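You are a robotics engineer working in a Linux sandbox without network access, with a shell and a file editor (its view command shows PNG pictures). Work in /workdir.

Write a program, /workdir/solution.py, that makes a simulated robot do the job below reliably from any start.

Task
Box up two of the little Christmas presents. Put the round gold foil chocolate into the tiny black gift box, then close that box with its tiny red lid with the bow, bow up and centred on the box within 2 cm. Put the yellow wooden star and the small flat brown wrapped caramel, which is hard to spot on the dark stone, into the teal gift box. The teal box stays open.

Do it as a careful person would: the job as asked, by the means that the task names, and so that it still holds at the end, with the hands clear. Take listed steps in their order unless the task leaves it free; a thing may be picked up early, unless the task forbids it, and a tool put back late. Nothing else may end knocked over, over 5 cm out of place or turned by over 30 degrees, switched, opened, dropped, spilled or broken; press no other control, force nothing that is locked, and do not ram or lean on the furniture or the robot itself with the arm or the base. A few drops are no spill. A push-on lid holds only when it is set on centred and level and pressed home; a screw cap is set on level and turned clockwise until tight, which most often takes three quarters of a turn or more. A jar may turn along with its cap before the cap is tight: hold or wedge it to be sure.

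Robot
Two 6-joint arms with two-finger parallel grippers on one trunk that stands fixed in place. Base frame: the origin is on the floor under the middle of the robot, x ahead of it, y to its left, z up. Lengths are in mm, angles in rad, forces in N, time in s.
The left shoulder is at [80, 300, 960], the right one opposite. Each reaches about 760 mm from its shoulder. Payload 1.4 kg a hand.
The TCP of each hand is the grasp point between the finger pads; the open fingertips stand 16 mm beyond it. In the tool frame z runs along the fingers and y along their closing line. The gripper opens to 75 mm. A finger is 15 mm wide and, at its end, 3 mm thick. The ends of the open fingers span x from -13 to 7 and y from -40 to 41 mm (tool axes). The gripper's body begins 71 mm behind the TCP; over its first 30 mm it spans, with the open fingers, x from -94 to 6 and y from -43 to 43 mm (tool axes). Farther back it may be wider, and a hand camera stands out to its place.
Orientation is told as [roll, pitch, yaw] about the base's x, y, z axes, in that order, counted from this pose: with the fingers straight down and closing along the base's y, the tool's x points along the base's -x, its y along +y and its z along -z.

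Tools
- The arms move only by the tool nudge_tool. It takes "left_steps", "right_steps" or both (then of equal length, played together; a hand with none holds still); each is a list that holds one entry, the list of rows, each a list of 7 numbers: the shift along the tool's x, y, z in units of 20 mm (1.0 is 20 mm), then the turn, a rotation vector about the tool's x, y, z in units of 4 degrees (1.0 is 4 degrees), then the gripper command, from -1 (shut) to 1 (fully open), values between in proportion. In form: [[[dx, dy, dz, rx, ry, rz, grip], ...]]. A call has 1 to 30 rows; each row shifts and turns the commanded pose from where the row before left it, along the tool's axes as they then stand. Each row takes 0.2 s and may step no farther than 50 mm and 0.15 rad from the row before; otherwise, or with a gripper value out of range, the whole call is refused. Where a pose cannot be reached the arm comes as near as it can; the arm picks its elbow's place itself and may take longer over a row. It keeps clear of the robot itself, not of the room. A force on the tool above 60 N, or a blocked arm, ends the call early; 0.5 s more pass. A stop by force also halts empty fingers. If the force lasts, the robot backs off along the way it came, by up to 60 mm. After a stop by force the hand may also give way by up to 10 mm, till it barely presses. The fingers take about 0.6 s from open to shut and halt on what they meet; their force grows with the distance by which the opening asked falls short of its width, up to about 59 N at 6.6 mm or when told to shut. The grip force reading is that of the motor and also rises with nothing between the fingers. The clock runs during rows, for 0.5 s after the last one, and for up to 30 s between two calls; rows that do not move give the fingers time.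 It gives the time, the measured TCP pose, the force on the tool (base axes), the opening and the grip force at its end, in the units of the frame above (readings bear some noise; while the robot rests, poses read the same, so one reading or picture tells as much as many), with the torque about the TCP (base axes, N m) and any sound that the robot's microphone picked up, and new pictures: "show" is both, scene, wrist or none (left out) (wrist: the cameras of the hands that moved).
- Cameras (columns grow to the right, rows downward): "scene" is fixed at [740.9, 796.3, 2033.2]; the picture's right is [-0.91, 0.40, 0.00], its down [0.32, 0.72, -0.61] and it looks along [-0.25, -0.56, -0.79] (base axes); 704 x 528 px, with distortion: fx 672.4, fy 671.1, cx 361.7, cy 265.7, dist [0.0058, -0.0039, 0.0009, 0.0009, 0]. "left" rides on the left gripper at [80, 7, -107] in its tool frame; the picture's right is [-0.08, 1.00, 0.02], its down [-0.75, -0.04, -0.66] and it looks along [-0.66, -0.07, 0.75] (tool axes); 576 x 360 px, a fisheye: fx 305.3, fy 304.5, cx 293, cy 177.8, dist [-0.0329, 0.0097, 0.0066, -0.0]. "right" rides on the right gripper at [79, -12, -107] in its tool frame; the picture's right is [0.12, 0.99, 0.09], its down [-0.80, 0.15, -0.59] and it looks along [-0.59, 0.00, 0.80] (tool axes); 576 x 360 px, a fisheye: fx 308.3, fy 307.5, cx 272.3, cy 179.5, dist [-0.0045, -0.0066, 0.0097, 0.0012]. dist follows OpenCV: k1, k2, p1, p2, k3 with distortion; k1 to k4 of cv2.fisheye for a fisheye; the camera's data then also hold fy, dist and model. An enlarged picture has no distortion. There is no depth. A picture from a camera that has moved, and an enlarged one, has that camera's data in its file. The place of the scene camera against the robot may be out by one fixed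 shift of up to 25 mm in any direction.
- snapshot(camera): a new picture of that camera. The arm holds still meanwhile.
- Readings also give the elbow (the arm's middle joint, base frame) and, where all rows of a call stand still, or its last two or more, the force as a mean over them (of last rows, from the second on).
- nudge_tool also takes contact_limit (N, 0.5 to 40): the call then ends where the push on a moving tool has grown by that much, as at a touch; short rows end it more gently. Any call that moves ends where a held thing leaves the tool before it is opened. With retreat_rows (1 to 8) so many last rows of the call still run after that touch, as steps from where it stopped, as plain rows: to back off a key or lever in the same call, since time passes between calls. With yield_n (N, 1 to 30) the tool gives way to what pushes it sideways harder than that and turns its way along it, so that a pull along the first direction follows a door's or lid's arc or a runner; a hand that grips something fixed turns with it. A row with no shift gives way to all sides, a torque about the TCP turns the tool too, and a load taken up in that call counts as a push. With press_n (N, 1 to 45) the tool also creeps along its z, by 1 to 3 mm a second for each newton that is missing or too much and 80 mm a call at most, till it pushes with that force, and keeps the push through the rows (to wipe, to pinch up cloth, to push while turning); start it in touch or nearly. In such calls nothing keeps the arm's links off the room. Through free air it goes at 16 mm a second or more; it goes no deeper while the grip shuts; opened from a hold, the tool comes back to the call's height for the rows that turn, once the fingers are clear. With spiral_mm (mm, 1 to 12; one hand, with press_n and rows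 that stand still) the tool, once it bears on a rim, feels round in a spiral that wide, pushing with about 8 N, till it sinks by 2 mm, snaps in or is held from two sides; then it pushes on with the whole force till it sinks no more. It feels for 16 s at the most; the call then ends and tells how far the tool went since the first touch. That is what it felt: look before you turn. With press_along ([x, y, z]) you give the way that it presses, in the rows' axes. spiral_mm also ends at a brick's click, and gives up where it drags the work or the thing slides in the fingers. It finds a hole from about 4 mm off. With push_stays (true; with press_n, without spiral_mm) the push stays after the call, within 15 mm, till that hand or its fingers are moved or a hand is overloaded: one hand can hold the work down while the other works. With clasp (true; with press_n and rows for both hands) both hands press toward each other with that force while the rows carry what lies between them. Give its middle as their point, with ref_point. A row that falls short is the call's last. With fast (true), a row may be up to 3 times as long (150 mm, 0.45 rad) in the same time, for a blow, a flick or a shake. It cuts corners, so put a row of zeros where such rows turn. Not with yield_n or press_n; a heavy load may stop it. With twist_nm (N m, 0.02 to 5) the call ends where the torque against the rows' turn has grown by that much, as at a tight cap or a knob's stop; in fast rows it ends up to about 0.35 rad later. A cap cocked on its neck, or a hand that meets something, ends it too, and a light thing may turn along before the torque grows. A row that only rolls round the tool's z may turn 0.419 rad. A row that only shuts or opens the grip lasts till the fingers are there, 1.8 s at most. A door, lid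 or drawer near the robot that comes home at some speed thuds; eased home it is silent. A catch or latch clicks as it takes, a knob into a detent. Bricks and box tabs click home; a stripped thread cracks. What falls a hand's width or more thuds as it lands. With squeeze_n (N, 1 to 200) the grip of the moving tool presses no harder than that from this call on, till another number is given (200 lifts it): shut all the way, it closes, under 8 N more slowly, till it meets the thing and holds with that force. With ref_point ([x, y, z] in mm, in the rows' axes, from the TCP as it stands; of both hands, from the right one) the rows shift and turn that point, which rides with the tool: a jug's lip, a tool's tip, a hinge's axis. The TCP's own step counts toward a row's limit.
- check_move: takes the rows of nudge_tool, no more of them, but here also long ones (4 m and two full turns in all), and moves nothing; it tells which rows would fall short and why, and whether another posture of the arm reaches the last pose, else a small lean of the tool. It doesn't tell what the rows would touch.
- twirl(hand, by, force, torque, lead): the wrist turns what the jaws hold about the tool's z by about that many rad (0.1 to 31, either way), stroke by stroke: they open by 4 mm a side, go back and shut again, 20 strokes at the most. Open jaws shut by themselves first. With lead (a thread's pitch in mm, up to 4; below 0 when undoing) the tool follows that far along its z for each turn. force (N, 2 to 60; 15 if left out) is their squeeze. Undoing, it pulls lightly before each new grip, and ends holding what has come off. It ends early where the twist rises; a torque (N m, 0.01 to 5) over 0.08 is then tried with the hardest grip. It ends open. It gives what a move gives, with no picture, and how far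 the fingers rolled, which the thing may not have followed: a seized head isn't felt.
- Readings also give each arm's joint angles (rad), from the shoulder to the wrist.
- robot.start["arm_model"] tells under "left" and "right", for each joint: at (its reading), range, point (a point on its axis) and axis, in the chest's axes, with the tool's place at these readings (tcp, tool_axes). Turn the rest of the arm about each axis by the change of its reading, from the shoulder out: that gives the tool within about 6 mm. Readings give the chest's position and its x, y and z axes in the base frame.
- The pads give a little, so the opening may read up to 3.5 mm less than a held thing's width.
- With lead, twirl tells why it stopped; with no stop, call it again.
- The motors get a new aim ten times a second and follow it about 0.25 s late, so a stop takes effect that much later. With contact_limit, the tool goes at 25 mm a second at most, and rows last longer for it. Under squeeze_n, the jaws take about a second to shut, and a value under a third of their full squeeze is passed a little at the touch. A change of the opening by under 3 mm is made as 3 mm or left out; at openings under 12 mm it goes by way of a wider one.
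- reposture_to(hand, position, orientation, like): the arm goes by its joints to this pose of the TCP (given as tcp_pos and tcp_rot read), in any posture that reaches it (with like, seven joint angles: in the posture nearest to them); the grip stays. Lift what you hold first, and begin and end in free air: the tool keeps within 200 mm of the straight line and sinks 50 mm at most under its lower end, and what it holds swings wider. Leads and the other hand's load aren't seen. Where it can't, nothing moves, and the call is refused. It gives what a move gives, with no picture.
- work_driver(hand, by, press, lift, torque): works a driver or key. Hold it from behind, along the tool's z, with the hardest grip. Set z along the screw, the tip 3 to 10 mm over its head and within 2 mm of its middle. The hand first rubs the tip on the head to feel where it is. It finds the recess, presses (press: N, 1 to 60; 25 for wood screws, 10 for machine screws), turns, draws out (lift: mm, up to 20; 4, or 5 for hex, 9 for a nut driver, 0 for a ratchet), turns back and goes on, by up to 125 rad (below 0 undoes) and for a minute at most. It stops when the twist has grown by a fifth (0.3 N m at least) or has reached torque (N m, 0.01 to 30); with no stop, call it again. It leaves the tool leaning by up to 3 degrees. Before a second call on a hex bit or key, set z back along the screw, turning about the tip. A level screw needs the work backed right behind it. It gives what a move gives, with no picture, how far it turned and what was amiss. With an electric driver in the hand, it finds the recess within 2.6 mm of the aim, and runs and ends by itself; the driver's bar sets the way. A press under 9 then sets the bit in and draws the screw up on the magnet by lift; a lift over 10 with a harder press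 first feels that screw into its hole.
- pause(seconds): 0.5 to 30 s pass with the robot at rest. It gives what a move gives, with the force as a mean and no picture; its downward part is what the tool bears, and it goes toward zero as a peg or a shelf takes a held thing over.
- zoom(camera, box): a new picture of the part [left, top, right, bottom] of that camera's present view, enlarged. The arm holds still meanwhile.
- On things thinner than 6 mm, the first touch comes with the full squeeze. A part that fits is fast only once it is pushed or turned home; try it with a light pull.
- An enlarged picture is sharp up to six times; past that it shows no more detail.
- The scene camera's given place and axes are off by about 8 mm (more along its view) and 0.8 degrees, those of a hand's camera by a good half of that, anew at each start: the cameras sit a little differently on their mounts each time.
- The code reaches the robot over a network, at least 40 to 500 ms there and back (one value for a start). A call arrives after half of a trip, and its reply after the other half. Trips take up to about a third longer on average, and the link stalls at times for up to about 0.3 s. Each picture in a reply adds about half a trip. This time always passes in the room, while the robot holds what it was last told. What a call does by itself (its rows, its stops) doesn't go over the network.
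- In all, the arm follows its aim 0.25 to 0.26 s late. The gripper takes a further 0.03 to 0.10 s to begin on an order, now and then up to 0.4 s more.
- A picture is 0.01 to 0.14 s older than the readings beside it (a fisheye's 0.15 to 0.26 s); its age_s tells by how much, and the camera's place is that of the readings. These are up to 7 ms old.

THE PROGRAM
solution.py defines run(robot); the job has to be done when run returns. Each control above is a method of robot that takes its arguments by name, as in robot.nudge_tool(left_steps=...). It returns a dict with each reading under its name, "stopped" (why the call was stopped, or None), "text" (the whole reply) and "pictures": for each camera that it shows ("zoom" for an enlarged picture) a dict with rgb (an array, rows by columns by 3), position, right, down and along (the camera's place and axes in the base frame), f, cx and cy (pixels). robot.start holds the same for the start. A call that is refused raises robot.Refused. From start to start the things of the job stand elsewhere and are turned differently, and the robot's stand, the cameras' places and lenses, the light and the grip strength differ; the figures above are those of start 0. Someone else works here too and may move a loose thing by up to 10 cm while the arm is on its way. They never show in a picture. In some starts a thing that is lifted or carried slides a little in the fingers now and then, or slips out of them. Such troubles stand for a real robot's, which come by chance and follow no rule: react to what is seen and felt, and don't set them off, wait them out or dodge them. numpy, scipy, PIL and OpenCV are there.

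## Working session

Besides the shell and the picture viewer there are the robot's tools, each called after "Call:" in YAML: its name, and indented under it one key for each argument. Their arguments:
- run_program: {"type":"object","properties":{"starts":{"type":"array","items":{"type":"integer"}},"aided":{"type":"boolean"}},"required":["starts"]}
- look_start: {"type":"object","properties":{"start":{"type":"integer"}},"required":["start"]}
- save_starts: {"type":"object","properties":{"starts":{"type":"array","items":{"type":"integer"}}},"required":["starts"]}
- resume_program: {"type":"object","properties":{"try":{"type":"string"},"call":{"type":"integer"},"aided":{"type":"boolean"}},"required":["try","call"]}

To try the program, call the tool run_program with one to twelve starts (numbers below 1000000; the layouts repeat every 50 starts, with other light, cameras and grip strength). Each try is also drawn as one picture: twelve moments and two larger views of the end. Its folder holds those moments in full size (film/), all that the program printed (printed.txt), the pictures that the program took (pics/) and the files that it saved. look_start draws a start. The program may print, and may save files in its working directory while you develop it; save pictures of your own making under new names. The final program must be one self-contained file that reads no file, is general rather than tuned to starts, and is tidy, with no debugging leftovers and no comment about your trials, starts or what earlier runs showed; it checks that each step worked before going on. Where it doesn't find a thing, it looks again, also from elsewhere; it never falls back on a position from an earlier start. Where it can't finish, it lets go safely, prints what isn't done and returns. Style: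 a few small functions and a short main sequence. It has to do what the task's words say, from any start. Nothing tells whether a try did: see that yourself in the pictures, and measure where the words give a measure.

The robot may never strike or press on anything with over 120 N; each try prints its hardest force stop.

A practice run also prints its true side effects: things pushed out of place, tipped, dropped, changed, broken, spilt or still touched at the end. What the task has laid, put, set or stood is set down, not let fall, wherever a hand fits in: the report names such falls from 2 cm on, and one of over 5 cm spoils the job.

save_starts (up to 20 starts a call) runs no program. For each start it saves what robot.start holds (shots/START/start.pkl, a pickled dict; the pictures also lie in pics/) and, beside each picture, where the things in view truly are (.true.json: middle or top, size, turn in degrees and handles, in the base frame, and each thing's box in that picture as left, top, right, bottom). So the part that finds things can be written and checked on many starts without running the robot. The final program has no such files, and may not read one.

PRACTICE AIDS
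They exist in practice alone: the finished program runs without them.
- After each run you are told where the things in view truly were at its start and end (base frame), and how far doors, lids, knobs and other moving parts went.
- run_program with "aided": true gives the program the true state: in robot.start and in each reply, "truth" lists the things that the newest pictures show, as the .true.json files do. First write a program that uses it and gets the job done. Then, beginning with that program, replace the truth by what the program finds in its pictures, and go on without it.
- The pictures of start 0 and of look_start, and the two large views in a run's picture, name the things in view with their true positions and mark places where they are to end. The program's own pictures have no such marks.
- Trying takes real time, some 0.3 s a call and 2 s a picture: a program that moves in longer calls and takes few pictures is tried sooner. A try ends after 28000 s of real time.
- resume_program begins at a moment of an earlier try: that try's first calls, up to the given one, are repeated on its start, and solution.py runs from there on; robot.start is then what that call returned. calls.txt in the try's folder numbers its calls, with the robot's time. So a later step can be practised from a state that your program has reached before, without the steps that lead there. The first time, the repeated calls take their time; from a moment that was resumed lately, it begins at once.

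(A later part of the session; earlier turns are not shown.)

```bash
cd /workdir && cat dev/parts/p5* dev/parts/p6*
```

```text
# ---------------------------------------------------------------- the hands

class Hand:
    """One arm. It learns from its camera where its fingers truly are."""

    def __init__(self, robot, name):
        self.robot, self.name, self.side = robot, name, 1 if name == "left" else -1
        self.base = pose((60, 300 * self.side, 960 - COUNTER_HEIGHT))
        self.errors, self.fixes, self.mount = np.zeros(9), [], pose()
        self.opening, self.load, self.hold = FULL_GAP, None, pose()
        self.read(robot.start)
        self.aim = self.joints

    def read(self, reply):
        axes = Rotation.from_euler("xyz", reply[self.name + "_tcp_rot"]).as_matrix() @ FINGERS_DOWN
        self.reading = pose(reply[self.name + "_tcp_pos"], axes)
        self.joints = joint_angles(inv(self.base) @ raised(self.reading, -COUNTER_HEIGHT))
        self.gap, self.motors = reply[self.name + "_finger_gap"], reply[self.name + "_joint angles"]

    def place_at(self, joints, errors=None):
        errors = self.errors if errors is None else errors
        return pose(errors[6:]) @ self.base @ tool_pose(joints + errors[:6])

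    def joints_for(self, place):
        return joint_angles(inv(pose(self.errors[6:]) @ self.base) @ place, JOINT_RANGE[0, 2] + self.errors[2]) - self.errors[:6]

    @property
    def place(self):
        return self.place_at(self.joints)

    def bearing(self, point):
        return np.arctan2(point[1] - self.base[1, 3], point[0] - self.base[0, 3])

    def posture(self, x, outward, z, lean=0.0, roll=0.0):
        """Joint angles for a place on this arm's side, with the fingers leaning away from the arm."""
        y = outward * self.side
        return self.joints_for(upright(x, y, self.bearing((x, y)), z) @ turn("y", np.pi - lean) @ turn("z", roll * self.side))

    def lifted(self, joints, height):
        """The same posture, swung up about the shoulder until the fingers are that much higher."""
        reach = norm(tool_pose(joints)[..., :2, 3], axis=-1) - SHOULDER_OUT
        return joints - np.multiply.outer(height / reach, np.eye(6)[1])

    def above(self, place, height):
        joints = self.joints_for(place)
        return self.place_at(self.lifted(joints, height)) @ inv(self.place_at(joints)) @ place

    def strain(self, places):
        """A cost for nearing the joints' limits at some places; infinite beyond them."""
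        joints = self.joints_for(places)
        room = np.minimum(joints - JOINT_RANGE[0], JOINT_RANGE[1] - joints) - JOINT_SPARE
        return np.where(room.min(-1) > 0, np.maximum(1 - room / 0.3, 0)**2 @ (3, 3, 6, 3, 3, 3), np.inf)

    def send(self, aims, **options):
        """Move the aim through joint angles, one row for each."""
        while len(aims):
            batch = aims[:30]
            tools = tool_pose(np.vstack([self.aim, batch]))
            rows = [[*step[:3] / 20, *np.degrees(step[3:]) / 4, 2 * self.opening / FULL_GAP - 1]
                    for step in step_between(pose(), inv(tools[:-1]) @ tools[1:])]
            reply = self.robot.nudge_tool(**{self.name + "_steps": [np.array(rows).tolist()]}, **options)
            self.read(reply)
            behind = norm((tool_pose(batch[-1]) - tool_pose(self.joints))[:3, 3])
            stop = reply["stopped"] or ("it falls short" if behind > 60 else None)
            done = 1 + norm(batch - self.joints, axis=1).argmin() if stop else len(batch)
            self.aim, aims = self.joints if stop else batch[-1], aims[done:]
            if stop and "left the tool" not in stop:    # also told when a thing only settles, so the camera decides
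                raise Setback(f"the {self.name} arm stopped: {stop}")

    def follow(self, path, stride=30):
        """Go through a list of joint angles, by about `stride` mm a row at most."""
        aims = [self.aim]
        for joints in np.clip(path, *JOINT_RANGE):
            course = tool_pose(np.linspace(aims[-1], joints, 11))
            length = 10 * norm(np.reshape(step_between(course[:-1], course[1:]) * np.repeat([1, 290], 3), (-1, 3)), axis=1).max()
            aims += list(np.linspace(aims[-1], joints, 2 + int(length / stride))[1:])
        self.send(np.array(aims[1:] + aims[-1:]))

    def steer(self, goal):
        """Move the aim by as much as the fingers are off a place nearby."""
        swung = self.above(self.place, goal[2, 3] - self.place[2, 3])
        if norm(step_between(swung, goal)[3:]) < 0.02:
            goal = pose(goal[:3, 3], swung[:3, :3])
        self.follow([self.joints_for(shifted(self.place_at(self.aim), step_between(self.place, goal)))], stride=7)

    def renew_aim(self):
        """Tell the arm its aim outright, since a stop or a row that fell short leaves it with another one."""
        reading = raised(self.base @ tool_pose(self.aim), COUNTER_HEIGHT)
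        angles = Rotation.from_matrix(reading[:3, :3] @ FINGERS_DOWN).as_euler("xyz")
        self.read(self.robot.reposture_to(hand=self.name, position=reading[:3, 3].tolist(), orientation=angles.tolist(),
                                          like=list(self.motors)))

    def grip(self, opening, **options):
        self.opening = min(opening, FULL_GAP)
        self.send(np.tile(self.aim, (3, 1)), **options)

    def glance(self):
        """The hand camera's view, placed in the tool frame."""
        view = View.of(self.robot.zoom(camera=self.name, box=WRIST_BOX)["pictures"]["zoom"])
        return view.seen_from(self.mount @ inv(self.reading))

    def find_fingers(self):
        """Correct the camera's place on its bracket by where it sees the open fingers against several backgrounds."""
        shifts = np.zeros((5, 3))
        for shift, roll in zip(shifts, np.linspace(-0.7, 0, 5)):
            self.follow([self.posture(*PARKED, roll=roll)])
            glance = self.glance()
            for _ in range(3):
                shift += mount_error(glance.seen_from(pose(shift)), self.gap)
        likely = shifts[norm(shifts, axis=1) < 22]
        self.mount = pose(np.median(likely, 0)) if len(likely) else pose()

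    def learn(self, joints, place):
        """Refit the arm's errors to the places found so far, trusting the newest most."""
        self.fixes = [fix for fix in self.fixes if norm(fix[0] - joints) > 0.12] + [(joints, place)]
        angles, places = map(np.array, zip(*self.fixes))
        doubt = np.r_[2 + norm(angles[:-1] - joints, axis=1), 0.15]

        def misfit(errors):
            steps = step_between(self.place_at(angles, errors), places)
            return np.r_[(steps * MM_PER_STEP / doubt[:, None]).ravel(), errors / ARM_ERRORS]
        self.errors = least_squares(misfit, self.errors, x_scale=ARM_ERRORS).x


def mount_error(view, gap):
    """The shift of a hand's camera that puts its lines of sight through both dark fingertips."""
    rows, offsets = [], []
    for tip in grid([-3], [-gap / 2 - 1, gap / 2 + 1], [16]):
        wide, narrow = view.around(tip, 24, 0.125), view.around(tip, 9, 0.125)
        drawn = cv2.GaussianBlur(np.float32(narrow.silhouette(finger_parts(gap), pose())), (0, 0), 3)
        likeness = cv2.matchTemplate(np.nan_to_num(wide.rgb.sum(2)), drawn, cv2.TM_CCOEFF_NORMED)
        ray = wide.place[:3, :3] @ inv(wide.lens) @ np.r_[cv2.minMaxLoc(likeness)[2] + narrow.lens[:2, 2], 1]
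        rows.append(np.cross(np.eye(3), ray))
        offsets.append(rows[-1] @ (tip - view.place[:3, 3]))
    return np.linalg.lstsq(np.vstack(rows), np.concatenate(offsets), rcond=None)[0]


def oversize(fixes):
    """By what factor the places found for the hands are too far apart for the arms' joint angles."""
    spread = np.r_[0.03, 0.02, ARM_ERRORS[:6], ARM_ERRORS]

    def misfit(x):
        errors = {"left": np.r_[x[2:8], x[14:]], "right": x[8:]}
        steps = [step_between(turn("z", x[1]) @ hand.place_at(joints, errors[hand.name]), shrunk(place, 1 + x[0]))
                 for hand, joints, place in fixes]
        return np.r_[np.ravel(steps * MM_PER_STEP), x / spread]
    return 1 + least_squares(misfit, np.zeros(len(spread)), x_scale=spread).x[0]


# ---------------------------------------------------------------- planning

class Terrain:
    """Maps of the heights on the counter, widened by safety margins."""

    def __init__(self, clutter, places, box=None):
        layers = {shape: self.draw(shape, place, clutter.shape) for shape, place in places.items()}
        self.tight = cv2.dilate(np.max([0 * clutter, *layers.values()], 0), disc(2))
        self.loose = cv2.dilate(self.tight, disc(4))
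        around = np.max([clutter, *(layers[shape] for shape in layers if shape is not box)], 0)
        self.near, self.wide = cv2.dilate(around, disc(5)), cv2.dilate(around, disc(12))
        self.travel = cv2.dilate(np.maximum(self.tight, clutter), disc(22))

    @staticmethod
    def draw(shape, place, size):
        layer = np.zeros(size, np.float32)
        for part in shape.walls or shape.parts:
            corners = carry(place, part)
            outline = cv2.convexHull(np.int32(16 * (corners[:, :2] - MAP_CORNER)))
            cv2.fillConvexPoly(layer, outline, corners[:, 2].max(), shift=4)
        return layer

    def crowding(self, tools, gaps):
        """A cost for how close a hand comes to things it has no business with."""
        near, wide = (np.sqrt(np.maximum(hand_depth(layer, tools, gaps), 0)) for layer in (self.near, self.wide))
        return near + 0.3 * wide


def depth(layer, places, points):
    """How far points that ride on each of the places reach below a map of heights."""
    points = carry(places, points)
    return np.max(on_map(layer, points) - points[..., 2], -1)


def hand_depth(layer, tools, gaps):
    batches = np.array_split(np.arange(len(tools)), 1 + len(tools) // 300)
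    return np.concatenate([depth(layer, tools[batch], hand_points(gaps[batch])) for batch in batches])


def grasps_of(thing):
    """Tool poses in a thing's frame with the fingertips just off the counter, their widths and their costs."""
    choice = grid(range(len(thing.grips)), LEANS, range(-3, 4))
    (x, y, yaw, widths), lean, slant = np.array(thing.grips)[choice[:, 0].astype(int)].T, choice[:, 1], choice[:, 2]
    tools = upright(x, y, yaw) @ turn("x", slant * thing.slant) @ turn("y", np.pi - lean) @ pose(-PAD)
    tools[:, 2, 3] += TIP_HEIGHT / (1 + abs(slant)) - carry(tools, hand_points(widths))[..., 2].min(1)
    fine = carry(tools, FINGER * (1, 0, 1))[..., 2].min(1) < thing.waist
    return tools[fine], widths[fine], (((lean - 0.3) / 0.5)**2 + slant**2)[fine]


def reach_costs(hand, terrain, places, grasps, widths):
    """For each place (rows) and grasp, the cost of taking a thing up or setting it down there."""
    tools = places[:, None] @ grasps
    costs = hand.strain(tools)
    able = np.isfinite(costs)
    gaps = np.broadcast_to(widths + GRASP_ROOM, able.shape)[able]
    costs[able] += np.where(hand_depth(terrain.tight, tools[able], gaps) > 4, np.inf, terrain.crowding(tools[able], gaps))
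    return costs


def seats_for(hand, terrain, thing, box, box_place):
    """Poses in which a thing touches down in or on a box, how far it then settles, and their costs."""
    def tilted(x, y, z, yaw, tilt):
        outward = hand.bearing(box_place[:3, 3]) - heading(box_place)
        return box_place @ upright(x, y, outward, z) @ turn("y", -tilt) @ turn("z", yaw - outward)
    if thing is LID:
        yaw, tilt = grid([0, np.pi], [0, 0.1, 0.2, 0.3]).T
        return tilted(0, 0, box.size[2] + 18 * tilt, yaw, tilt), 0 * tilt, 25 * tilt
    shifts = [0, -7, 7] if box is TEAL_BOX else [0]
    x, y, yaw, tilt = grid(shifts, shifts, np.arange(24) * np.pi / 12, [0, -0.25, 0.25, 0.5, 0.75]).T
    seats = tilted(x, y, 0, yaw, tilt) @ pose((0, 0, -thing.size[2] / 2))
    heights = depth(terrain.tight, seats, thing.skin)
    seats[:, 2, 3] += heights
    fits = heights < box.size[2] - 8
    costs = (tilt / 0.3)**2 + np.hypot(x, y) / 20 + 2 * (depth(terrain.loose, seats, thing.skin) > 20)
    return seats[fits], (heights - heights.min())[fits], costs[fits]


def seat_costs(hand, terrain, thing, seating, grasps, widths):
    """For each seat (rows) and grasp, its cost and the tool's pose at which the fingers let go."""
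    seats, settles, awkward = seating
    tools = seats[:, None] @ grasps
    able = np.isfinite(hand.strain(tools))
    rows, columns = np.nonzero(able)
    gaps = widths[columns] + thing.slack
    lifts = np.maximum(hand_depth(terrain.tight, tools[able], gaps), 0) * (thing is not LID)
    tools[rows, columns, 2, 3] += lifts
    falls, costs = lifts + settles[rows], np.full(able.shape, np.inf)
    costs[able] = np.where(falls < 43, falls / 8 + np.maximum(falls - 16, 0) / 2, np.inf) + awkward[rows] + hand.strain(tools[able])
    costs[costs > costs.min(0, initial=np.inf) + 3] = np.inf
    rows, columns = np.nonzero(np.isfinite(costs))
    costs[rows, columns] += terrain.crowding(tools[rows, columns], widths[columns] + thing.slack)
    return costs, tools


def staging_places(hand, counter, terrain, thing, origin):
    """Free places, well in from the edge, where a hand can leave a thing for the other."""
    free = cv2.morphologyEx(counter.bare, cv2.MORPH_CLOSE, disc(6)) & (terrain.near == 0)
    spots = grid(range(380, 720, 5), range(-200, 201, 5))
    room = on_map(cv2.distanceTransform(free, cv2.DIST_L2, 5), spots) - thing.radius
    costs = np.hypot(spots[:, 0] - 60, abs(spots[:, 1]) + 300) + 3 * np.maximum(40 - room, 0)
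    chosen = []
    for spot in spots[room > 5][np.argsort(costs[room > 5])]:
        if len(chosen) < 3 and all(norm(spot - other) > 35 for other in chosen):
            chosen.append(spot)
    yaws = heading(origin) - hand.bearing(origin[:3, 3]) + np.arange(-thing.period / 2, thing.period / 2, 0.2)
    return np.reshape([upright(*spot, hand.bearing(spot) + yaw) for spot in chosen for yaw in yaws], (-1, 4, 4))


def plan_drag(hands, counter, terrain, thing, place):
    """For a thing too far off to grasp well: a hand, and the poses between which one fingertip draws it nearer."""
    grasps, _, awkward = grasps_of(thing)
    hand = min(hands, key=lambda hand: apart(hand.base, place))
    outward = upright(*place[:2, 3], hand.bearing(place[:3, 3]))
    inward = pose(-DRAG_LENGTH * outward[:3, 0])
    far = apart(hand.base, place) > 560 and all(np.min(one.strain(place @ grasps) + awkward) > 9 for one in hands)
    room = on_map(counter.bare, carry(outward, grid(-thing.radius - DRAG_LENGTH - np.arange(20), [0], [0]))).any()
    if not (far and room) or depth(terrain.tight, inward @ place, thing.skin) > 1:
        return None
    beyond, lean, side = grid([5, 0, -thing.radius / 3], np.radians([55, 60, 65]), [-1, 1]).T
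    tools = (outward @ upright(beyond, 0, 0, thing.size[2] - 4) @ turn("y", np.pi - lean) @ turn("z", -side * np.pi / 2)
             @ upright(0, -side * (DRAG_GAP / 2 + 3), 0, -16))
    gaps = np.full(len(tools), DRAG_GAP)
    costs = hand.strain(tools) + terrain.crowding(tools, gaps) - beyond
    costs[np.maximum(hand_depth(terrain.tight, tools, gaps), hand_depth(terrain.tight, inward @ tools, gaps)) > 0] = np.inf
    return (hand, tools[costs.argmin()], inward @ tools[costs.argmin()]) if np.isfinite(costs.min()) else None


def plan_move(hands, counter, terrain, thing, box, places):
    """The best next move of a thing: hand, grasp, width, and a staging place unless it goes straight to the box."""
    grasps, widths, awkward = grasps_of(thing)
    nearest = min(hands, key=lambda hand: apart(hand.base, places[thing]))
    stages = staging_places(nearest, counter, terrain(thing), thing, places[thing])
    on_counter = np.concatenate([[places[thing]], stages])
    reach = np.array([reach_costs(hand, terrain(thing), on_counter, grasps, widths) for hand in hands])
    at_box = terrain(thing, box)
    seat = [seat_costs(hand, at_box, thing, seats_for(hand, at_box, thing, box, places[box]), grasps, widths)[0] for hand in hands]
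    seat = np.array([costs.min(0, initial=np.inf) for costs in seat]) + awkward
    take, stage = reach[:, :1] + awkward, reach[:, 1:]
    onward = np.min(stage + seat[:, None], (0, 2)) + STAGING_COST
    totals = take + np.concatenate([seat[:, None] - awkward, stage + onward[:, None]], 1)
    if not np.isfinite(totals.min()):
        raise Setback(f"no hand can bring the {thing.name} to the {box.name}")
    hand, way, grasp = np.unravel_index(totals.argmin(), totals.shape)
    return hands[hand], grasps[grasp], widths[grasp], stages[way - 1] if way else None
```

```bash
cd /workdir && cat dev/parts/p7*; cat dev/trace.py
```

```text
# ---------------------------------------------------------------- the job

class Bench:
    """The robot at its counter, with the places of the things as last seen."""

    def __init__(self, robot):
        self.robot, self.counter = robot, None
        self.hands = [Hand(robot, "left"), Hand(robot, "right")]
        self.places, self.colours = {}, {}
        self.packed, self.regripped, self.doubted = set(), set(), []
        self.clutter = np.zeros(MAP_SIZE[::-1].astype(int), np.float32)

    def terrain(self, thing=None, box=None):
        return Terrain(self.clutter, {shape: place for shape, place in self.places.items() if shape is not thing}, box)

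    # ---- moving

    def travel(self, hand, goal):
        """Go to some joint angles low over the counter, rising over whatever is in the way."""
        heights = self.terrain(hand.load).travel
        points = np.vstack([hand_points(FULL_GAP), hand_points(30), *([carry(hand.hold, hand.load.skin)] if hand.load else [])])
        path = np.linspace(hand.joints, goal, 2 + int(norm((goal - hand.joints) * (5, 5, 4, 3, 2, 1.5)) / 0.25))
        lifts = depth(heights, hand.place_at(path), points) + (18 if hand.load else 30)
        lifts = ndimage.maximum_filter1d(np.r_[max(lifts[0], 0), lifts[1:-1], max(lifts[-1], 0)], 3)
        lifts = np.max(lifts - 20 * abs(np.subtract.outer(*[np.arange(len(path))] * 2)), 1)
        hand.follow([*hand.lifted(path, lifts), goal], stride=30 if hand.load else 40)

    def hover(self, hand, tool, height):
        self.travel(hand, hand.lifted(hand.joints_for(tool), height))

    def rise(self, hand, height, stride=8):
        hand.follow([hand.lifted(hand.aim, height)], stride)

    def park(self, hand):
        if norm(hand.joints - hand.posture(*PARKED)) > 0.2:
            self.travel(hand, hand.posture(*PARKED))
            hand.renew_aim()

    def touch_down(self, hand, tool):
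        """Ease down on a tool pose, but not far into what stops the hand before."""
        allowed = hand.place[2, 3] - tool[2, 3] + 16
        for _ in range(8):
            height = hand.place[2, 3] - tool[2, 3]
            drop = min(height, 0.5 * height + 2, allowed)
            if drop < 1:
                break
            hand.steer(hand.above(tool, height - drop))
            allowed = min(allowed - drop, hand.place[2, 3] - tool[2, 3] + 5)

    def approach(self, hand, goal, gate, tolerance, target=None):
        """Line up by camera `gate` mm over the tool pose that goal() gives, then come down on it."""
        for above in (18, 10, 6, 3, 1, 0, 0, 0):
            hand.steer(hand.above(goal(), gate + above))
            view = self.look(hand, target)
            miss = apart(hand.place, hand.above(goal(), gate + above))
            if above <= 10 and miss < tolerance:
                break
        if target:
            self.confirm(hand, view, target)
        if miss > 3 * tolerance:
            raise Setback(f"the {hand.name} hand does not line up")
        self.touch_down(hand, goal())

    # ---- looking

    def look(self, hand, target=None):
        """Take a picture with a hand's camera. It tells the places of the hand, its load and a target."""
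        glance = hand.glance().without(finger_parts(hand.gap))
        if hand.load:
            self.inspect(hand, glance)
            glance = glance.without(hand.load.parts, hand.hold, 21)
        stone = glance.seen_from(hand.place).without(placed(self.places, hand.load), margin=21)
        fix = self.counter.track(stone)
        if fix:
            hand.learn(hand.joints, fix[0].place @ inv(glance.place))
            self.counter.extend(fix[0])
        elif target is TEAL_BOX:    # it hides the stone, and serves as the landmark instead
            seen, score = fit([glance.seen_from(hand.place)], target, self.places[target], SLIDE, (3.0, 1.2), leash=20)
            if score > 0.5:
                hand.learn(hand.joints, self.places[target] @ inv(seen) @ hand.place)
        view = glance.seen_from(hand.place)
        if target and not target.glossy:
            overhead = self.counter.view.without(placed(self.places, target, *self.packed), margin=3)
            ways = SLIDE[:2] if target is CHOCOLATE else SLIDE_AND_TURN
            self.places[target] = fit([overhead, view], target, self.places[target], ways, leash=20)[0]
        return view

    def inspect(self, hand, glance):
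        """See that the load is still between the fingers, and follow it if it has slid down."""
        thing = hand.load
        shape = thing.squashed(hand.hold[1, :3], hand.gap) if thing is LID else thing
        hold, score = fit([glance], shape, hand.hold, [np.r_[hand.place[2, :3] * (1, 0, 1), 0, 0, 0]])
        if not thing.glossy and score > max(0.5, showing([glance], shape, hand.hold) + 0.2):
            hand.hold = hold
        if hand.gap < 8 or thing is LID and area_of(self.colours[LID], glance, BOW, hand.hold) < 60:
            hand.load = None
            raise Setback(f"the {thing.name} has left the fingers")

    def is_there(self, hand, view, shape):
        """Whether the hand's view, or else the scene camera, shows a thing where the last survey found it."""
        place, blocking = self.places[shape], finger_parts(hand.gap) + HOUSING
        if not shape.glossy and showing([view], shape, place) > 0.4:
            return True
        if shape.glossy and any(apart(place, doubted) < 5 for doubted in self.doubted):    # found there once more
            return True
        if hand.load:
            blocking += placed({hand.load: hand.hold})
        now = self.counter.close_up(carry(place, shape.corners)).without(blocking, hand.place, 15)
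        others = placed(self.places, shape, BOX_OF.get(shape))
        likeness = unchanged(self.counter.view.without(others, margin=3), now, shape, place)
        if likeness is None:
            return shape.glossy or search(view, shape, place[:2, 3] + grid(*[np.arange(-12, 13, 3)] * 2), 1)[0][1] > 0.3
        return likeness > 0.25

    def confirm(self, hand, view, shape):
        if not self.is_there(hand, view, shape):
            self.doubted.append(self.places[shape])
            self.lose(shape)
            raise Setback(f"the {shape.name} is not where it was")

    def lose(self, shape):
        """Forget a thing's place, and until the next survey keep clear of where it may be."""
        middle = np.int32(self.places.pop(shape)[:2, 3] - MAP_CORNER)
        nearby = cv2.circle(np.zeros_like(self.clutter), middle, int(100 + shape.radius), shape.size[2], -1)
        self.clutter = np.maximum(self.clutter, nearby)

    def outlooks(self, hand):
        """Postures from which a hand's camera sees its side of the counter."""
        farther = np.clip(self.counter.front() - 380, 0, 110)
        return [hand.posture(x + farther, outward, 115, lean + farther / 350, roll) for x, outward, lean, roll in OUTLOOKS]

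    def calibrate(self):
        """Bring the scene camera, the hand cameras and the arms into one frame."""
        for hand in self.hands:
            x, y, _ = hand.place[:3, 3]
            hand.follow([hand.joints_for(pose((min(x, 300), y, 100), hand.place[:3, :3]))])
            hand.find_fingers()
        self.counter, shots = Counter(self.robot), []
        for hand in self.hands:
            for outlook in self.outlooks(hand):
                hand.follow([outlook], stride=40)
                shots.append((hand, hand.joints, hand.glance().without(finger_parts(hand.gap))))
            hand.follow([hand.posture(*PARKED)], stride=40)
        for _ in range(2):
            self.counter.level([fix for _, _, _, fix in self.locate(shots)])
        located = [entry[:3] for entry in self.locate(shots)]
        factor = oversize(located)
        self.counter.adopt(replace(self.counter.view, place=shrunk(self.counter.view.place, factor)))
        for hand, joints, place in 2 * located:
            hand.learn(joints, shrunk(place, factor))

    def locate(self, shots):
        """For each of the hands' pictures that matches the grain: hand, joint angles, place and match."""
        located = []
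        for hand, joints, glance in shots:
            fix = self.counter.recognise(glance.seen_from(hand.place_at(joints)))
            if fix:
                located.append((hand, joints, fix[0].place @ inv(glance.place), fix))
                hand.learn(*located[-1][1:3])
        if not all(hand.fixes for hand in self.hands):
            raise Setback("a hand's camera does not recognise the counter")
        return located

    def take_stock(self):
        """Find every thing in a new picture of the scene camera: on the counter or in its box."""
        earlier, last, self.places = self.counter.view, self.places, {}
        self.counter.photograph()
        for shape in (TEAL_BOX, STAR, LID, BLACK_BOX, CHOCOLATE, CARAMEL):
            tracked, boxed = shape in self.colours and shape in last, shape in self.packed - {LID}
            place = self.counter.find(shape, self.places, None if boxed else last.get(shape), tracked and earlier)
            if self.is_inside(shape, place, last.get(shape)):
                self.packed.add(shape)
                box = self.places[BOX_OF[shape]]
                near = shape in last and apart(last[shape], box) < 20
                place = last[shape] if near else box
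            else:
                self.packed.discard(shape)
            if place is not None:
                self.places[shape] = place
            if shape is BLACK_BOX:
                self.judge_lid()

    def is_inside(self, thing, place, last):
        """Whether a thing that has been handled is in its box; `place` is the best match on the counter."""
        box = BOX_OF.get(thing)
        if thing is LID or thing not in self.colours or box not in self.places:
            return False
        if thing in self.packed and (place is None or box is BLACK_BOX and LID in self.packed):
            return True
        stayed = thing not in self.packed and place is not None and last is not None and apart(place, last) < 20
        mouth = block(*box.size[:2] - 5, box.size[2], box.size[2])
        return not stayed and area_of(self.colours[thing], self.counter.view, mouth, self.places[box]) > 0.05 * np.prod(thing.size[:2])

    def judge_lid(self):
        """Note whether the lid lies on the black box, and whether it is centred on it."""
        if LID in self.places and BLACK_BOX in self.places:
            lid, box = self.counter.view.at_height(self.places[LID], BLACK_BOX.size[2]), self.places[BLACK_BOX]
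            if apart(lid, box) < 2 * LID_OFF:
                self.places[LID] = lid
            if apart(lid, box) < LID_OFF:
                self.packed.add(LID)

    def survey(self):
        for hand in self.hands:
            self.park(hand)
        self.take_stock()
        self.clutter = self.counter.clutter(self.places)

    def look_around(self, shape):
        """Seek a thing with the hands' cameras, wherever the scene camera does not see bare stone."""
        spots = grid(range(340, 830, 3), range(-640, 640, 3), [0])
        spots = spots[(on_map(self.counter.bare, spots) == 0) & (on_map(self.terrain().tight, spots) == 0)]
        for hand in self.hands:
            for outlook in self.outlooks(hand):
                self.travel(hand, outlook)
                view = self.look(hand).without(placed(self.places))
                for place, score in search(view, shape, spots[view.sees(spots), :2], 3):
                    if score > shape.sure + 0.1:
                        self.places[shape] = place
                        return self.park(hand)
            self.park(hand)
        raise Setback(f"the {shape.name} is nowhere to be seen")

    # ---- handling

    def pick(self, hand, thing, grasp, width):
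        hand.opening = min(width + GRASP_ROOM, FULL_GAP)
        self.hover(hand, self.places[thing] @ grasp, 60)
        self.confirm(hand, self.look(hand), thing)
        self.approach(hand, lambda: self.places[thing] @ grasp, thing.size[2], 2.0, thing)
        self.look(hand)
        place, hold = self.places[thing], inv(hand.place) @ self.places[thing]
        if (hand.place - place @ grasp)[2, 3] > 9:
            raise Setback(f"the fingers do not get down beside the {thing.name}")
        hand.grip(max(width - thing.pinch, 0), squeeze_n=thing.squeeze)
        self.rise(hand, 10, stride=1)    # frees fingertips that drag on the counter
        first_gap = hand.gap
        if abs(first_gap - width) > 9:
            raise Setback(f"the fingers do not feel the {thing.name}")
        self.colours.setdefault(thing, np.nanmedian(colours(self.counter.view, thing.corners * (0.5, 0.5, 1), place), (0, 1)))
        hand.load, hand.hold = thing, pose((0, (inv(grasp) - hold)[1, 3], 0)) @ hold
        self.rise(hand, 35)
        self.look(hand)
        if hand.gap < first_gap - 0.15 and thing not in self.regripped | {LID}:
            self.regripped.add(thing)
            raise Setback(f"the {thing.name} is creeping out of the fingers")

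    def drag(self, thing, hand, start, end):
        hand.opening = DRAG_GAP
        self.hover(hand, start, 60)
        self.confirm(hand, self.look(hand), thing)
        self.approach(hand, lambda: start, 10, 2.0)
        hand.steer(end)
        self.rise(hand, 40)

    def release(self, hand, room, height):
        """Open the fingers, note where the load lies, and rise clear of it."""
        thing, place = hand.load, hand.place @ hand.hold
        self.places[thing], hand.load = upright(*place[:2, 3], heading(place), place[2, 3] * (thing is LID)), None
        hand.grip(hand.gap + room)
        self.rise(hand, height)

    def stage(self, hand, place):
        """Set the load down on the counter."""
        self.hover(hand, place @ inv(hand.hold), 40)
        self.look(hand)
        self.approach(hand, lambda: place @ inv(hand.hold), 5, 6.0)
        self.release(hand, max(GRASP_ROOM, hand.load.slack), 45)

    def best_seat(self, hand, box):
        """Where to let go of the load, in the frame of its box."""
        terrain = self.terrain(hand.load, box)
        seating = seats_for(hand, terrain, hand.load, box, self.places[box])
        costs, tools = seat_costs(hand, terrain, hand.load, seating, inv(hand.hold)[None], np.array([hand.gap]))
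        if not np.isfinite(costs).any():
            raise Setback(f"the {box.name} is out of reach")
        return inv(self.places[box]) @ tools[costs.argmin(), 0] @ hand.hold

    def seat(self, hand, box):
        """Set the load down in or on its box."""
        thing, seat = hand.load, self.best_seat(hand, box)

        def goal():
            return self.places[box] @ seat @ inv(hand.hold)

        def gate():
            return max(box.size[2] + 5 - carry(seat, thing.skin)[:, 2].min(), 4)
        self.hover(hand, goal(), gate() + 35)
        self.confirm(hand, self.look(hand), box)
        seat = self.best_seat(hand, box)
        self.approach(hand, goal, gate(), 1.5 if box is BLACK_BOX else 2.5, box)
        self.packed.add(thing)
        self.release(hand, thing.slack, gate() + 35)
        if thing is LID and fit([self.look(hand)], LID, self.places[LID])[1] < 0.3:
            self.lose(LID)

    def move(self, thing):
        """Bring a thing to its box, or to a place from where a hand can take it there."""
        box = BOX_OF[thing]
        for shape in (thing, box):
            if shape not in self.places:
                self.look_around(shape)
        drag = plan_drag(self.hands, self.counter, self.terrain(thing), thing, self.places[thing])
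        if drag:
            return self.drag(thing, *drag)
        hand, grasp, width, stage = plan_move(self.hands, self.counter, self.terrain, thing, box, self.places)
        self.pick(hand, thing, grasp, width)
        if stage is None:
            self.seat(hand, box)
        else:
            self.stage(hand, stage)

    def set_aside(self, hand):
        """Put the load back where it came from, or on another place that is still free."""
        thing, box, origin = hand.load, BOX_OF[hand.load], self.places[hand.load]
        self.counter.photograph()
        others = {shape: place for shape, place in self.places.items() if shape not in (thing, box)}
        box_place = self.counter.find(box, others, self.places.get(box))
        terrain = Terrain(self.clutter, others if box_place is None else {**others, box: box_place})
        places = np.concatenate([[origin], staging_places(hand, self.counter, terrain, thing, origin)])
        costs = reach_costs(hand, terrain, places, inv(hand.hold)[None], np.array([hand.gap]))[:, 0]
        costs[0] = np.inf if depth(terrain.tight, origin, thing.skin) > 1 else -1
        self.stage(hand, places[costs.argmin()])

    def recover(self):
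        """Let go safely after a setback."""
        for hand in self.hands:
            for _ in range(2):
                if hand.load:
                    self.attempt(self.set_aside, hand)
            hand.load = None
            if hand.place[2, 3] < 80:
                self.attempt(hand.grip, hand.gap + GRASP_ROOM)
                self.attempt(self.rise, hand, 50)

    def attempt(self, step, *arguments):
        """Run a step and tell whether it went through."""
        try:
            step(*arguments)
        except (Setback, self.robot.Refused, ValueError, cv2.error) as setback:
            print("Setback:", setback)
            return False
        return True

    def pack(self, thing):
        """Move a thing until it is seen to be where it belongs."""
        for _ in range(MOVES):
            if thing in self.packed:
                return
            if not self.attempt(self.move, thing):
                self.recover()
            self.attempt(self.survey)


def run(robot):
    bench = Bench(robot)
    if bench.attempt(bench.calibrate) and bench.attempt(bench.survey):
        bench.pack(CHOCOLATE)
        if CHOCOLATE in bench.packed:
            bench.pack(LID)
        bench.pack(STAR)
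        bench.pack(CARAMEL)
    for thing, box in BOX_OF.items():
        if thing not in bench.packed:
            print(f"Not done: the {thing.name} is not {'on' if thing is LID else 'in'} the {box.name}.")


# ======== dev tracing
import pickle, time as _time, traceback
np.set_printoptions(suppress=True, precision=1, linewidth=170)
CLOSE = False
LOG = {'looks': [], 'scenes': []}
_state = {'tag': '', 'truth': {}, 'n': 0, 'reply': None}
def _short(a):
    if isinstance(a, (Shape, Hand)): return a.name
    if isinstance(a, np.ndarray) and a.shape == (4, 4): return '[%.1f %.1f %.1f y%.0f t%.0f]' % (*a[:3, 3], np.degrees(heading(a)), np.degrees(np.arccos(min(1, abs(a[2, 2])))))
    if isinstance(a, (bool, np.bool_)) or a is None: return str(a)
    if isinstance(a, (float, int, np.floating)): return '%.3g' % a
    if isinstance(a, (tuple, list)): return '(' + ' '.join(_short(x) for x in a[:5]) + ')'
    return '.'
def _wrap(owner, name, before=False):
    f = getattr(owner, name, None) if owner else globals().get(name)
    if f is None: return
    def g(*a, **k):
        if before: _state['tag'] = name; print('#%d' % _state['n'], name, ' '.join(map(_short, a)))
        r = f(*a, **k)
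        if not before: print('   ', name, ' '.join(map(_short, a)), '->', _short(r))
        return r
    setattr(owner, name, g) if owner else globals().update({name: g})
for _n in 'drag pick stage seat release touch_down take_stock recover look_around set_aside'.split(): _wrap(Bench, _n, True)
for _n in 'best_seat'.split(): _wrap(Bench, _n)
_wrap(None, 'plan_move')
_search = search
def search(view, shape, *a, **k):
    r = _search(view, shape, *a, **k); print('    search', shape.name, _short(r[:2])); return r
_area = area_of
def area_of(c, *a):
    r = _area(c, *a); print('      area', c, r); return r
_cf = Bench.confirm; _show = showing
_un = unchanged
def unchanged(*a):
    r = _state['shown'] = _un(*a); return r
def _c(b, h, v, s):
    w = _show([v], s, b.places[s]); _state['shown'] = []
    try: _cf(b, h, v, s)
    finally: print('    confirm', s.name, _short(_state['shown']), 'wrist %.2f' % w)
Bench.confirm = _c
_lo = Bench.locate
def _loc(b, s):
    r = _lo(b, s); print('located', [(e[0].name[0], len(e[3][1])) for e in r]); return r
Bench.locate = _loc
_wrap(None, 'oversize')
_in = Bench.inspect
def _i(b, h, g):
    old = h.hold; _in(b, h, g)
    if h.hold is not old: print('    SLID', h.load.name, h.hold[:3, 3] - old[:3, 3])
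Bench.inspect = _i
_reg = Counter.track
def _r(s, v, *a, **k):
    r = _reg(s, v, *a, **k); _state['reg'] = (len(r[1]), step_between(v.place, r[0].place)[:3]) if r else None; return r
Counter.track = _r
_glance = Hand.glance
def _g(h):
    v = _glance(h)
    LOG['looks'].append(dict(tag=_state['tag'], n=_state['n'], hand=h.name, jpg=cv2.imencode('.png', v.rgb)[1], lens=v.lens, eye=v.place, gap=h.gap, joints=h.joints, place=h.place,
                             load=h.load and h.load.name, hold=h.hold.copy(), truth=dict(_state['truth'])))
    return v
Hand.glance = _g
_look = Bench.look
def _l(b, h, *a, **k):
    v = _look(b, h, *a, **k); LOG['looks'][-1].update(place=h.place, places={s.name: p for s, p in b.places.items()})
    if h.load and CLOSE:
        c = b.counter.close_up(h.place); LOG['looks'][-1]['close'] = dict(jpg=cv2.imencode('.png', c.rgb)[1], lens=c.lens, place=c.place)
    print('      look%d' % (len(LOG['looks']) - 1), _short(h.place), 'reg', *(_state['reg'] or ['NONE'])); return v
Bench.look = _l
_grip = Hand.grip
def _gr(h, o, **k):
    _grip(h, o, **k); print('    grip %.1f -> gap %.1f force %.1f' % (o, h.gap, _state['reply'][h.name + '_grip_force']), _short(h.place))
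Hand.grip = _gr
_me = mount_error; _ms = []
def mount_error(*a): _ms.append(_me(*a)); return _ms[-1]
_ff = Hand.find_fingers
def _f(h): _ff(h); print('mount', h.name, h.mount[:3, 3], 'off', norm(np.reshape(_ms[-15:], (5, 3, 3)).sum(1) - h.mount[:3, 3], axis=1))
Hand.find_fingers = _f
_ts = Bench.take_stock
def _t(b, *a, **k):
    try: return _ts(b, *a, **k)
    finally:
        v = b.counter.view; LOG['scenes'].append(dict(jpg=cv2.imencode('.png', v.rgb)[1], lens=v.lens, place=v.place, n=_state['n'], places={s.name: p for s, p in b.places.items()}, colours={s.name: c for s, c in b.colours.items()}))
        print('  stock', *[s.name + '*' * (s in b.packed) + _short(p) for s, p in b.places.items()])
Bench.take_stock = _t
_si = Setback.__init__
def _s(e, *a): _si(e, *a); print('SETBACK #%d' % _state['n'], *a); _state['backs'] = _state.get('backs', '') + '#%d %s; ' % (_state['n'], a[0][:60])
Setback.__init__ = _s
_at = Bench.attempt
def _a(b, step, *a):
    def f(*a):
        try: step(*a)
        except Setback: raise
        except Exception as e: traceback.print_exc(); _state['errs'] = _state.get('errs', '') + 'ERR %r; ' % str(e)[:80]; raise
    return _at(b, f, *a)
Bench.attempt = _a
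_print = print
def print(*a, **k):
    if a and isinstance(a[0], str) and a[0].startswith('Not done'): _state['errs'] = _state.get('errs', '') + a[0][:24] + '; '
    _print(*a, **k)
class _Spy:
    def __init__(s, r): s._r = r
    def __getattr__(s, n):
        f = getattr(s._r, n)
        if n in ('start', 'Refused'): return f
        def g(**k):
            r = f(**k); _state['n'] += 1
            if n == 'nudge_tool': _state['reply'] = r
            _state['truth'] = {t['name']: t for t in r.get('truth', [])}
            return r
        return g
_run = run
def run(robot):
    t0 = _time.time()
    try: _run(_Spy(robot))
    except Exception: traceback.print_exc(); print('CRASH')
    pickle.dump(LOG, open('log.pkl', 'wb')); print(' ' * 2600, _state.get('errs', ''), _state.get('backs', ''), 'real %.0f s cpu %.0f' % (_time.time() - t0, _time.process_time()))
```

```bash
cd /workdir && sed -n 68,100p dev/parts/p3_vision.py; cat dev/sets.py dev/find2.py dev/mkset.py; ls dev/set | tr '\n' ' '; cat dev/plan1.py dev/plan2.py
```

```text
        hidden = cv2.dilate(self.silhouette(parts, place), np.ones((margin, margin)))
        return replace(self, rgb=self.rgb * (1 - hidden[..., None]))


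def colours(view, part, place):
    """Log red and blue against green for each square millimetre of a part; NaN around it."""
    view = view.around(carry(place, part).mean(0), norm(np.ptp(part, axis=0)) / 2 + 3, 1.0)
    tone = np.log(cv2.GaussianBlur(view.rgb, (3, 3), 0) + 5)
    return np.where(view.silhouette([part], place)[..., None], tone[..., ::2] - tone[..., 1:2], np.nan)


def area_of(colour, view, part, place):
    """How many square millimetres of a part show a colour."""
    alike = norm(colours(view, part, place) - colour, axis=2) < 0.2 + 0.25 * norm(colour)
    return cv2.morphologyEx(np.uint8(alike), cv2.MORPH_OPEN, np.ones((3, 3))).sum()


def unchanged(before, after, shape, place):
    """How alike the edges on a thing run in two views of one camera (0 to 1), or None if too little of it shows."""
    def directions(view):
        view = view.around(carry(place, shape.corners).mean(0), norm(shape.size) / 2 + 5, 1.0)
        down, across = np.gradient(cv2.GaussianBlur(np.log(view.rgb + 8), (5, 5), 0.9), axis=(0, 1))
        return np.sum((across + 1j * down)**2, 2)[cv2.dilate(view.silhouette(shape.parts, place), None) > 0]
    edges = np.array([directions(before), directions(after)])
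    seen = np.isfinite(edges).all(0)
    one, other = edges[:, seen] / (abs(edges[:, seen]) + 0.003)
    return np.vdot(one, other).real / (norm(one) * norm(other)) if seen.mean() > 0.2 else None


def sample(image, pixels):
    return cv2.remap(image, pixels.astype(np.float32), None, cv2.INTER_LINEAR, borderValue=np.nan)


import sys; sys.path.insert(0,'dev')
from scene import *
def each(only=None):
    for s in sorted(int(os.path.basename(f)[:-4]) for f in glob.glob('dev/set/*.pkl')):
        if only and s not in only: continue
        S=pickle.load(open('dev/set/%d.pkl'%s,'rb'))
        yield s,counter(View(cv2.imdecode(S['jpg'],1),S['lens'],S['place'])),{BY[n]:p for n,p in S['places'].items()},{BY[n]:p for n,p in S['true'].items()}
import sys; sys.path.insert(0,'dev')
from sets import *
import lib
out=[]
for s,C,P,T in each():
    if s%2!=int(sys.argv[1]): continue
    others={}
    for shape in (TEAL_BOX, STAR, LID, BLACK_BOX, CHOCOLATE, CARAMEL):
        t=P[shape] if shape is TEAL_BOX else T[shape]
        if shape in (BLACK_BOX,CHOCOLATE,CARAMEL,LID):
            view, spots = C.view.without(placed(others), margin=3), C.islands(shape)
            spots = spots[view.sees(np.insert(spots, 2, shape.size[2] / 2, 1))]
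            for rank,(place,score) in enumerate(search(view, shape, spots, 22 if shape is CARAMEL else 7)):
                judge = Contrast(C.view, shape, place, 10, 3.0); points, inward = judge.outline(place, 60)
                outside, inside = (on_map(C.bare, judge.view.ground(points + way * inward)) for way in (-7, 2))
                v=view.around(carry(place,shape.corners).mean(0),shape.radius+20,0.7); g=np.log(v.rgb.mean(2)+6); m=v.silhouette(shape.parts,place)
                e=abs(cv2.GaussianBlur(g,(5,5),0.9)-cv2.GaussianBlur(g,(9,9),2.2)); ringm=cv2.dilate(m,disc(22))>cv2.dilate(m,disc(10))
                out.append((s,shape.name,apart(place,t),score,np.mean(outside>inside),np.nanmedian(e[m>0])/np.nanmedian(e[ringm]),*place[:2,3]))
        others[shape]=P[shape]
pickle.dump(out,open('/tmp/f%s.pkl'%sys.argv[1],'wb'))
import sys; sys.path.insert(0,'dev')
from scene import *
from truth import truth
os.makedirs('dev/set',exist_ok=True)
for r in sorted(glob.glob('runs/0[2-9][0-9]_*/log.pkl')):
    n=r.split('/')[1]; s=int(n.split('start')[1]); f='dev/set/%d.pkl'%s
    if os.path.exists(f) or int(n[:3])<23: continue
    L=load(n); v,P=scene(L,0); T=truth(s%50)
    names=[k for k in ('gift box','small gift box','foil chocolate','lid with a bow','wooden star') if NAMES[k] in P]
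    M,inl=cv2.estimateAffinePartial2D(np.float32([T[k]['centre'][:2] for k in names]),np.float32([P[NAMES[k]][:2,3] for k in names]),ransacReprojThreshold=6)
    a=np.arctan2(M[1,0],M[0,0]); true={sh.name:upright(*(M@np.r_[T[k]['centre'][:2],1]),a+np.radians(T[k]['yaw']+(75 if sh is CARAMEL else 90 if sh is STAR else 0))) for k,sh in NAMES.items()}
    pickle.dump(dict(L['scenes'][0],true=true),open(f,'wb'))
    if inl.sum()<5: print(s,inl.ravel())
0.pkl 1.pkl 10.pkl 12.pkl 13.pkl 14.pkl 15.pkl 16.pkl 17.pkl 18.pkl 19.pkl 20.pkl 21.pkl 22.pkl 23.pkl 24.pkl 25.pkl 26.pkl 27.pkl 28.pkl 29.pkl 30.pkl 31.pkl 32.pkl 33.pkl 34.pkl 35.pkl 36.pkl 37.pkl 38.pkl 39.pkl 4.pkl 5.pkl 51.pkl 55.pkl 6.pkl 64.pkl 69.pkl 7.pkl 72.pkl 76.pkl 8.pkl 80.pkl 81.pkl 9.pkl import sys; sys.path.insert(0,'dev')
from lib import *
from truth import truth
class Fake: pass
def desc(g):
    return 'lean%3d sl%3d'%(np.degrees(np.arctan2(-g[2,0],-g[2,2])),np.degrees(np.arcsin(g[2,1])))
for s in map(int,sys.argv[1:]):
    T=truth(s); R=Fake(); R.start=pickle.load(open(f'shots/{s}/start.pkl','rb')); H=[Hand(R,n) for n in ('left','right')]
    places={sh:upright(*T[n]['centre'][:2],np.radians(T[n]['yaw']+(75 if sh is CARAMEL else 90 if sh is STAR else 0))) for n,sh in NAMES.items()}
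    C=Fake(); C.bare=np.zeros((1320,630),np.uint8); C.bare[:,int(min(p[0,3] for p in places.values())-40-280):]=1
    cl=np.zeros((1320,630),np.float32)
    if 'front packing tape' in T: c=T['front packing tape']['centre']; cl[:int(c[1]+660+115),int(c[0]-280):]=170
    if 'mug' in T: c=T['mug']['centre']; cv2.circle(cl,(int(c[0]-280),int(c[1]+660)),50,100,-1)
    terr=lambda thing,box=None:Terrain(cl,{k:v for k,v in places.items() if k is not thing},box)
    o='%2d'%s; t0=time.time()
    for thing,box in ((CHOCOLATE,BLACK_BOX),(LID,BLACK_BOX),(STAR,TEAL_BOX),(CARAMEL,TEAL_BOX)):
        o+=' | '
        try:
            for i in range(3):
                h,g,w,st=plan_move(H,C,terr,thing,box,places)
                if st is None: break
                o+=h.name[0]+'(%s)>'%desc(g); places[thing]=st
            t=terr(thing,box); S=seats_for(h,t,thing,box,places[box]); c,tl=seat_costs(h,t,thing,S,g[None],np.array([w])); k=c.argmin()
            o+='%s %s f%2d c%.1f'%(h.name[0],desc(g),(tl[k,0]@inv(g)-S[0][k])[2,3]+S[1][k],c.min()); places[thing]=upright(*S[0][k][:2,3],heading(S[0][k]),2)
        except Setback as e: o+='NONE'
    print(o,'%.0fs'%(time.time()-t0),flush=True)
import sys; sys.path.insert(0,'dev')
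from lib import *
from truth import truth
class Fake: pass
def setup(s):
    T=truth(s); R=Fake(); R.start=pickle.load(open(f'shots/{s}/start.pkl','rb')); H=[Hand(R,n) for n in ('left','right')]
    places={sh:upright(*T[n]['centre'][:2],np.radians(T[n]['yaw']+(75 if sh is CARAMEL else 90 if sh is STAR else 0))) for n,sh in NAMES.items()}
    return T,H,places
if __name__=='__main__':
  rows=[]
  for s in range(40):
    T,H,P=setup(s)
    for sh,p in P.items():
        r=[apart(p,h.base) for h in H]; h=H[np.argmin(r)]; per=np.pi/2 if sh in(LID,BLACK_BOX) else sh.period
        rows.append((sh.name,min(r),s,np.degrees((heading(p)-h.bearing(p[:3,3])+per/2)%per-per/2)))
  for sh in P: print(sh.name,' '.join('%d:r%.0f/%.0f'%(s,r,y) for n,r,s,y in sorted([x for x in rows if x[0]==sh.name],key=lambda x:-x[1])[:9]))
  print([x for x in rows if x[2] in(36,14)])
```

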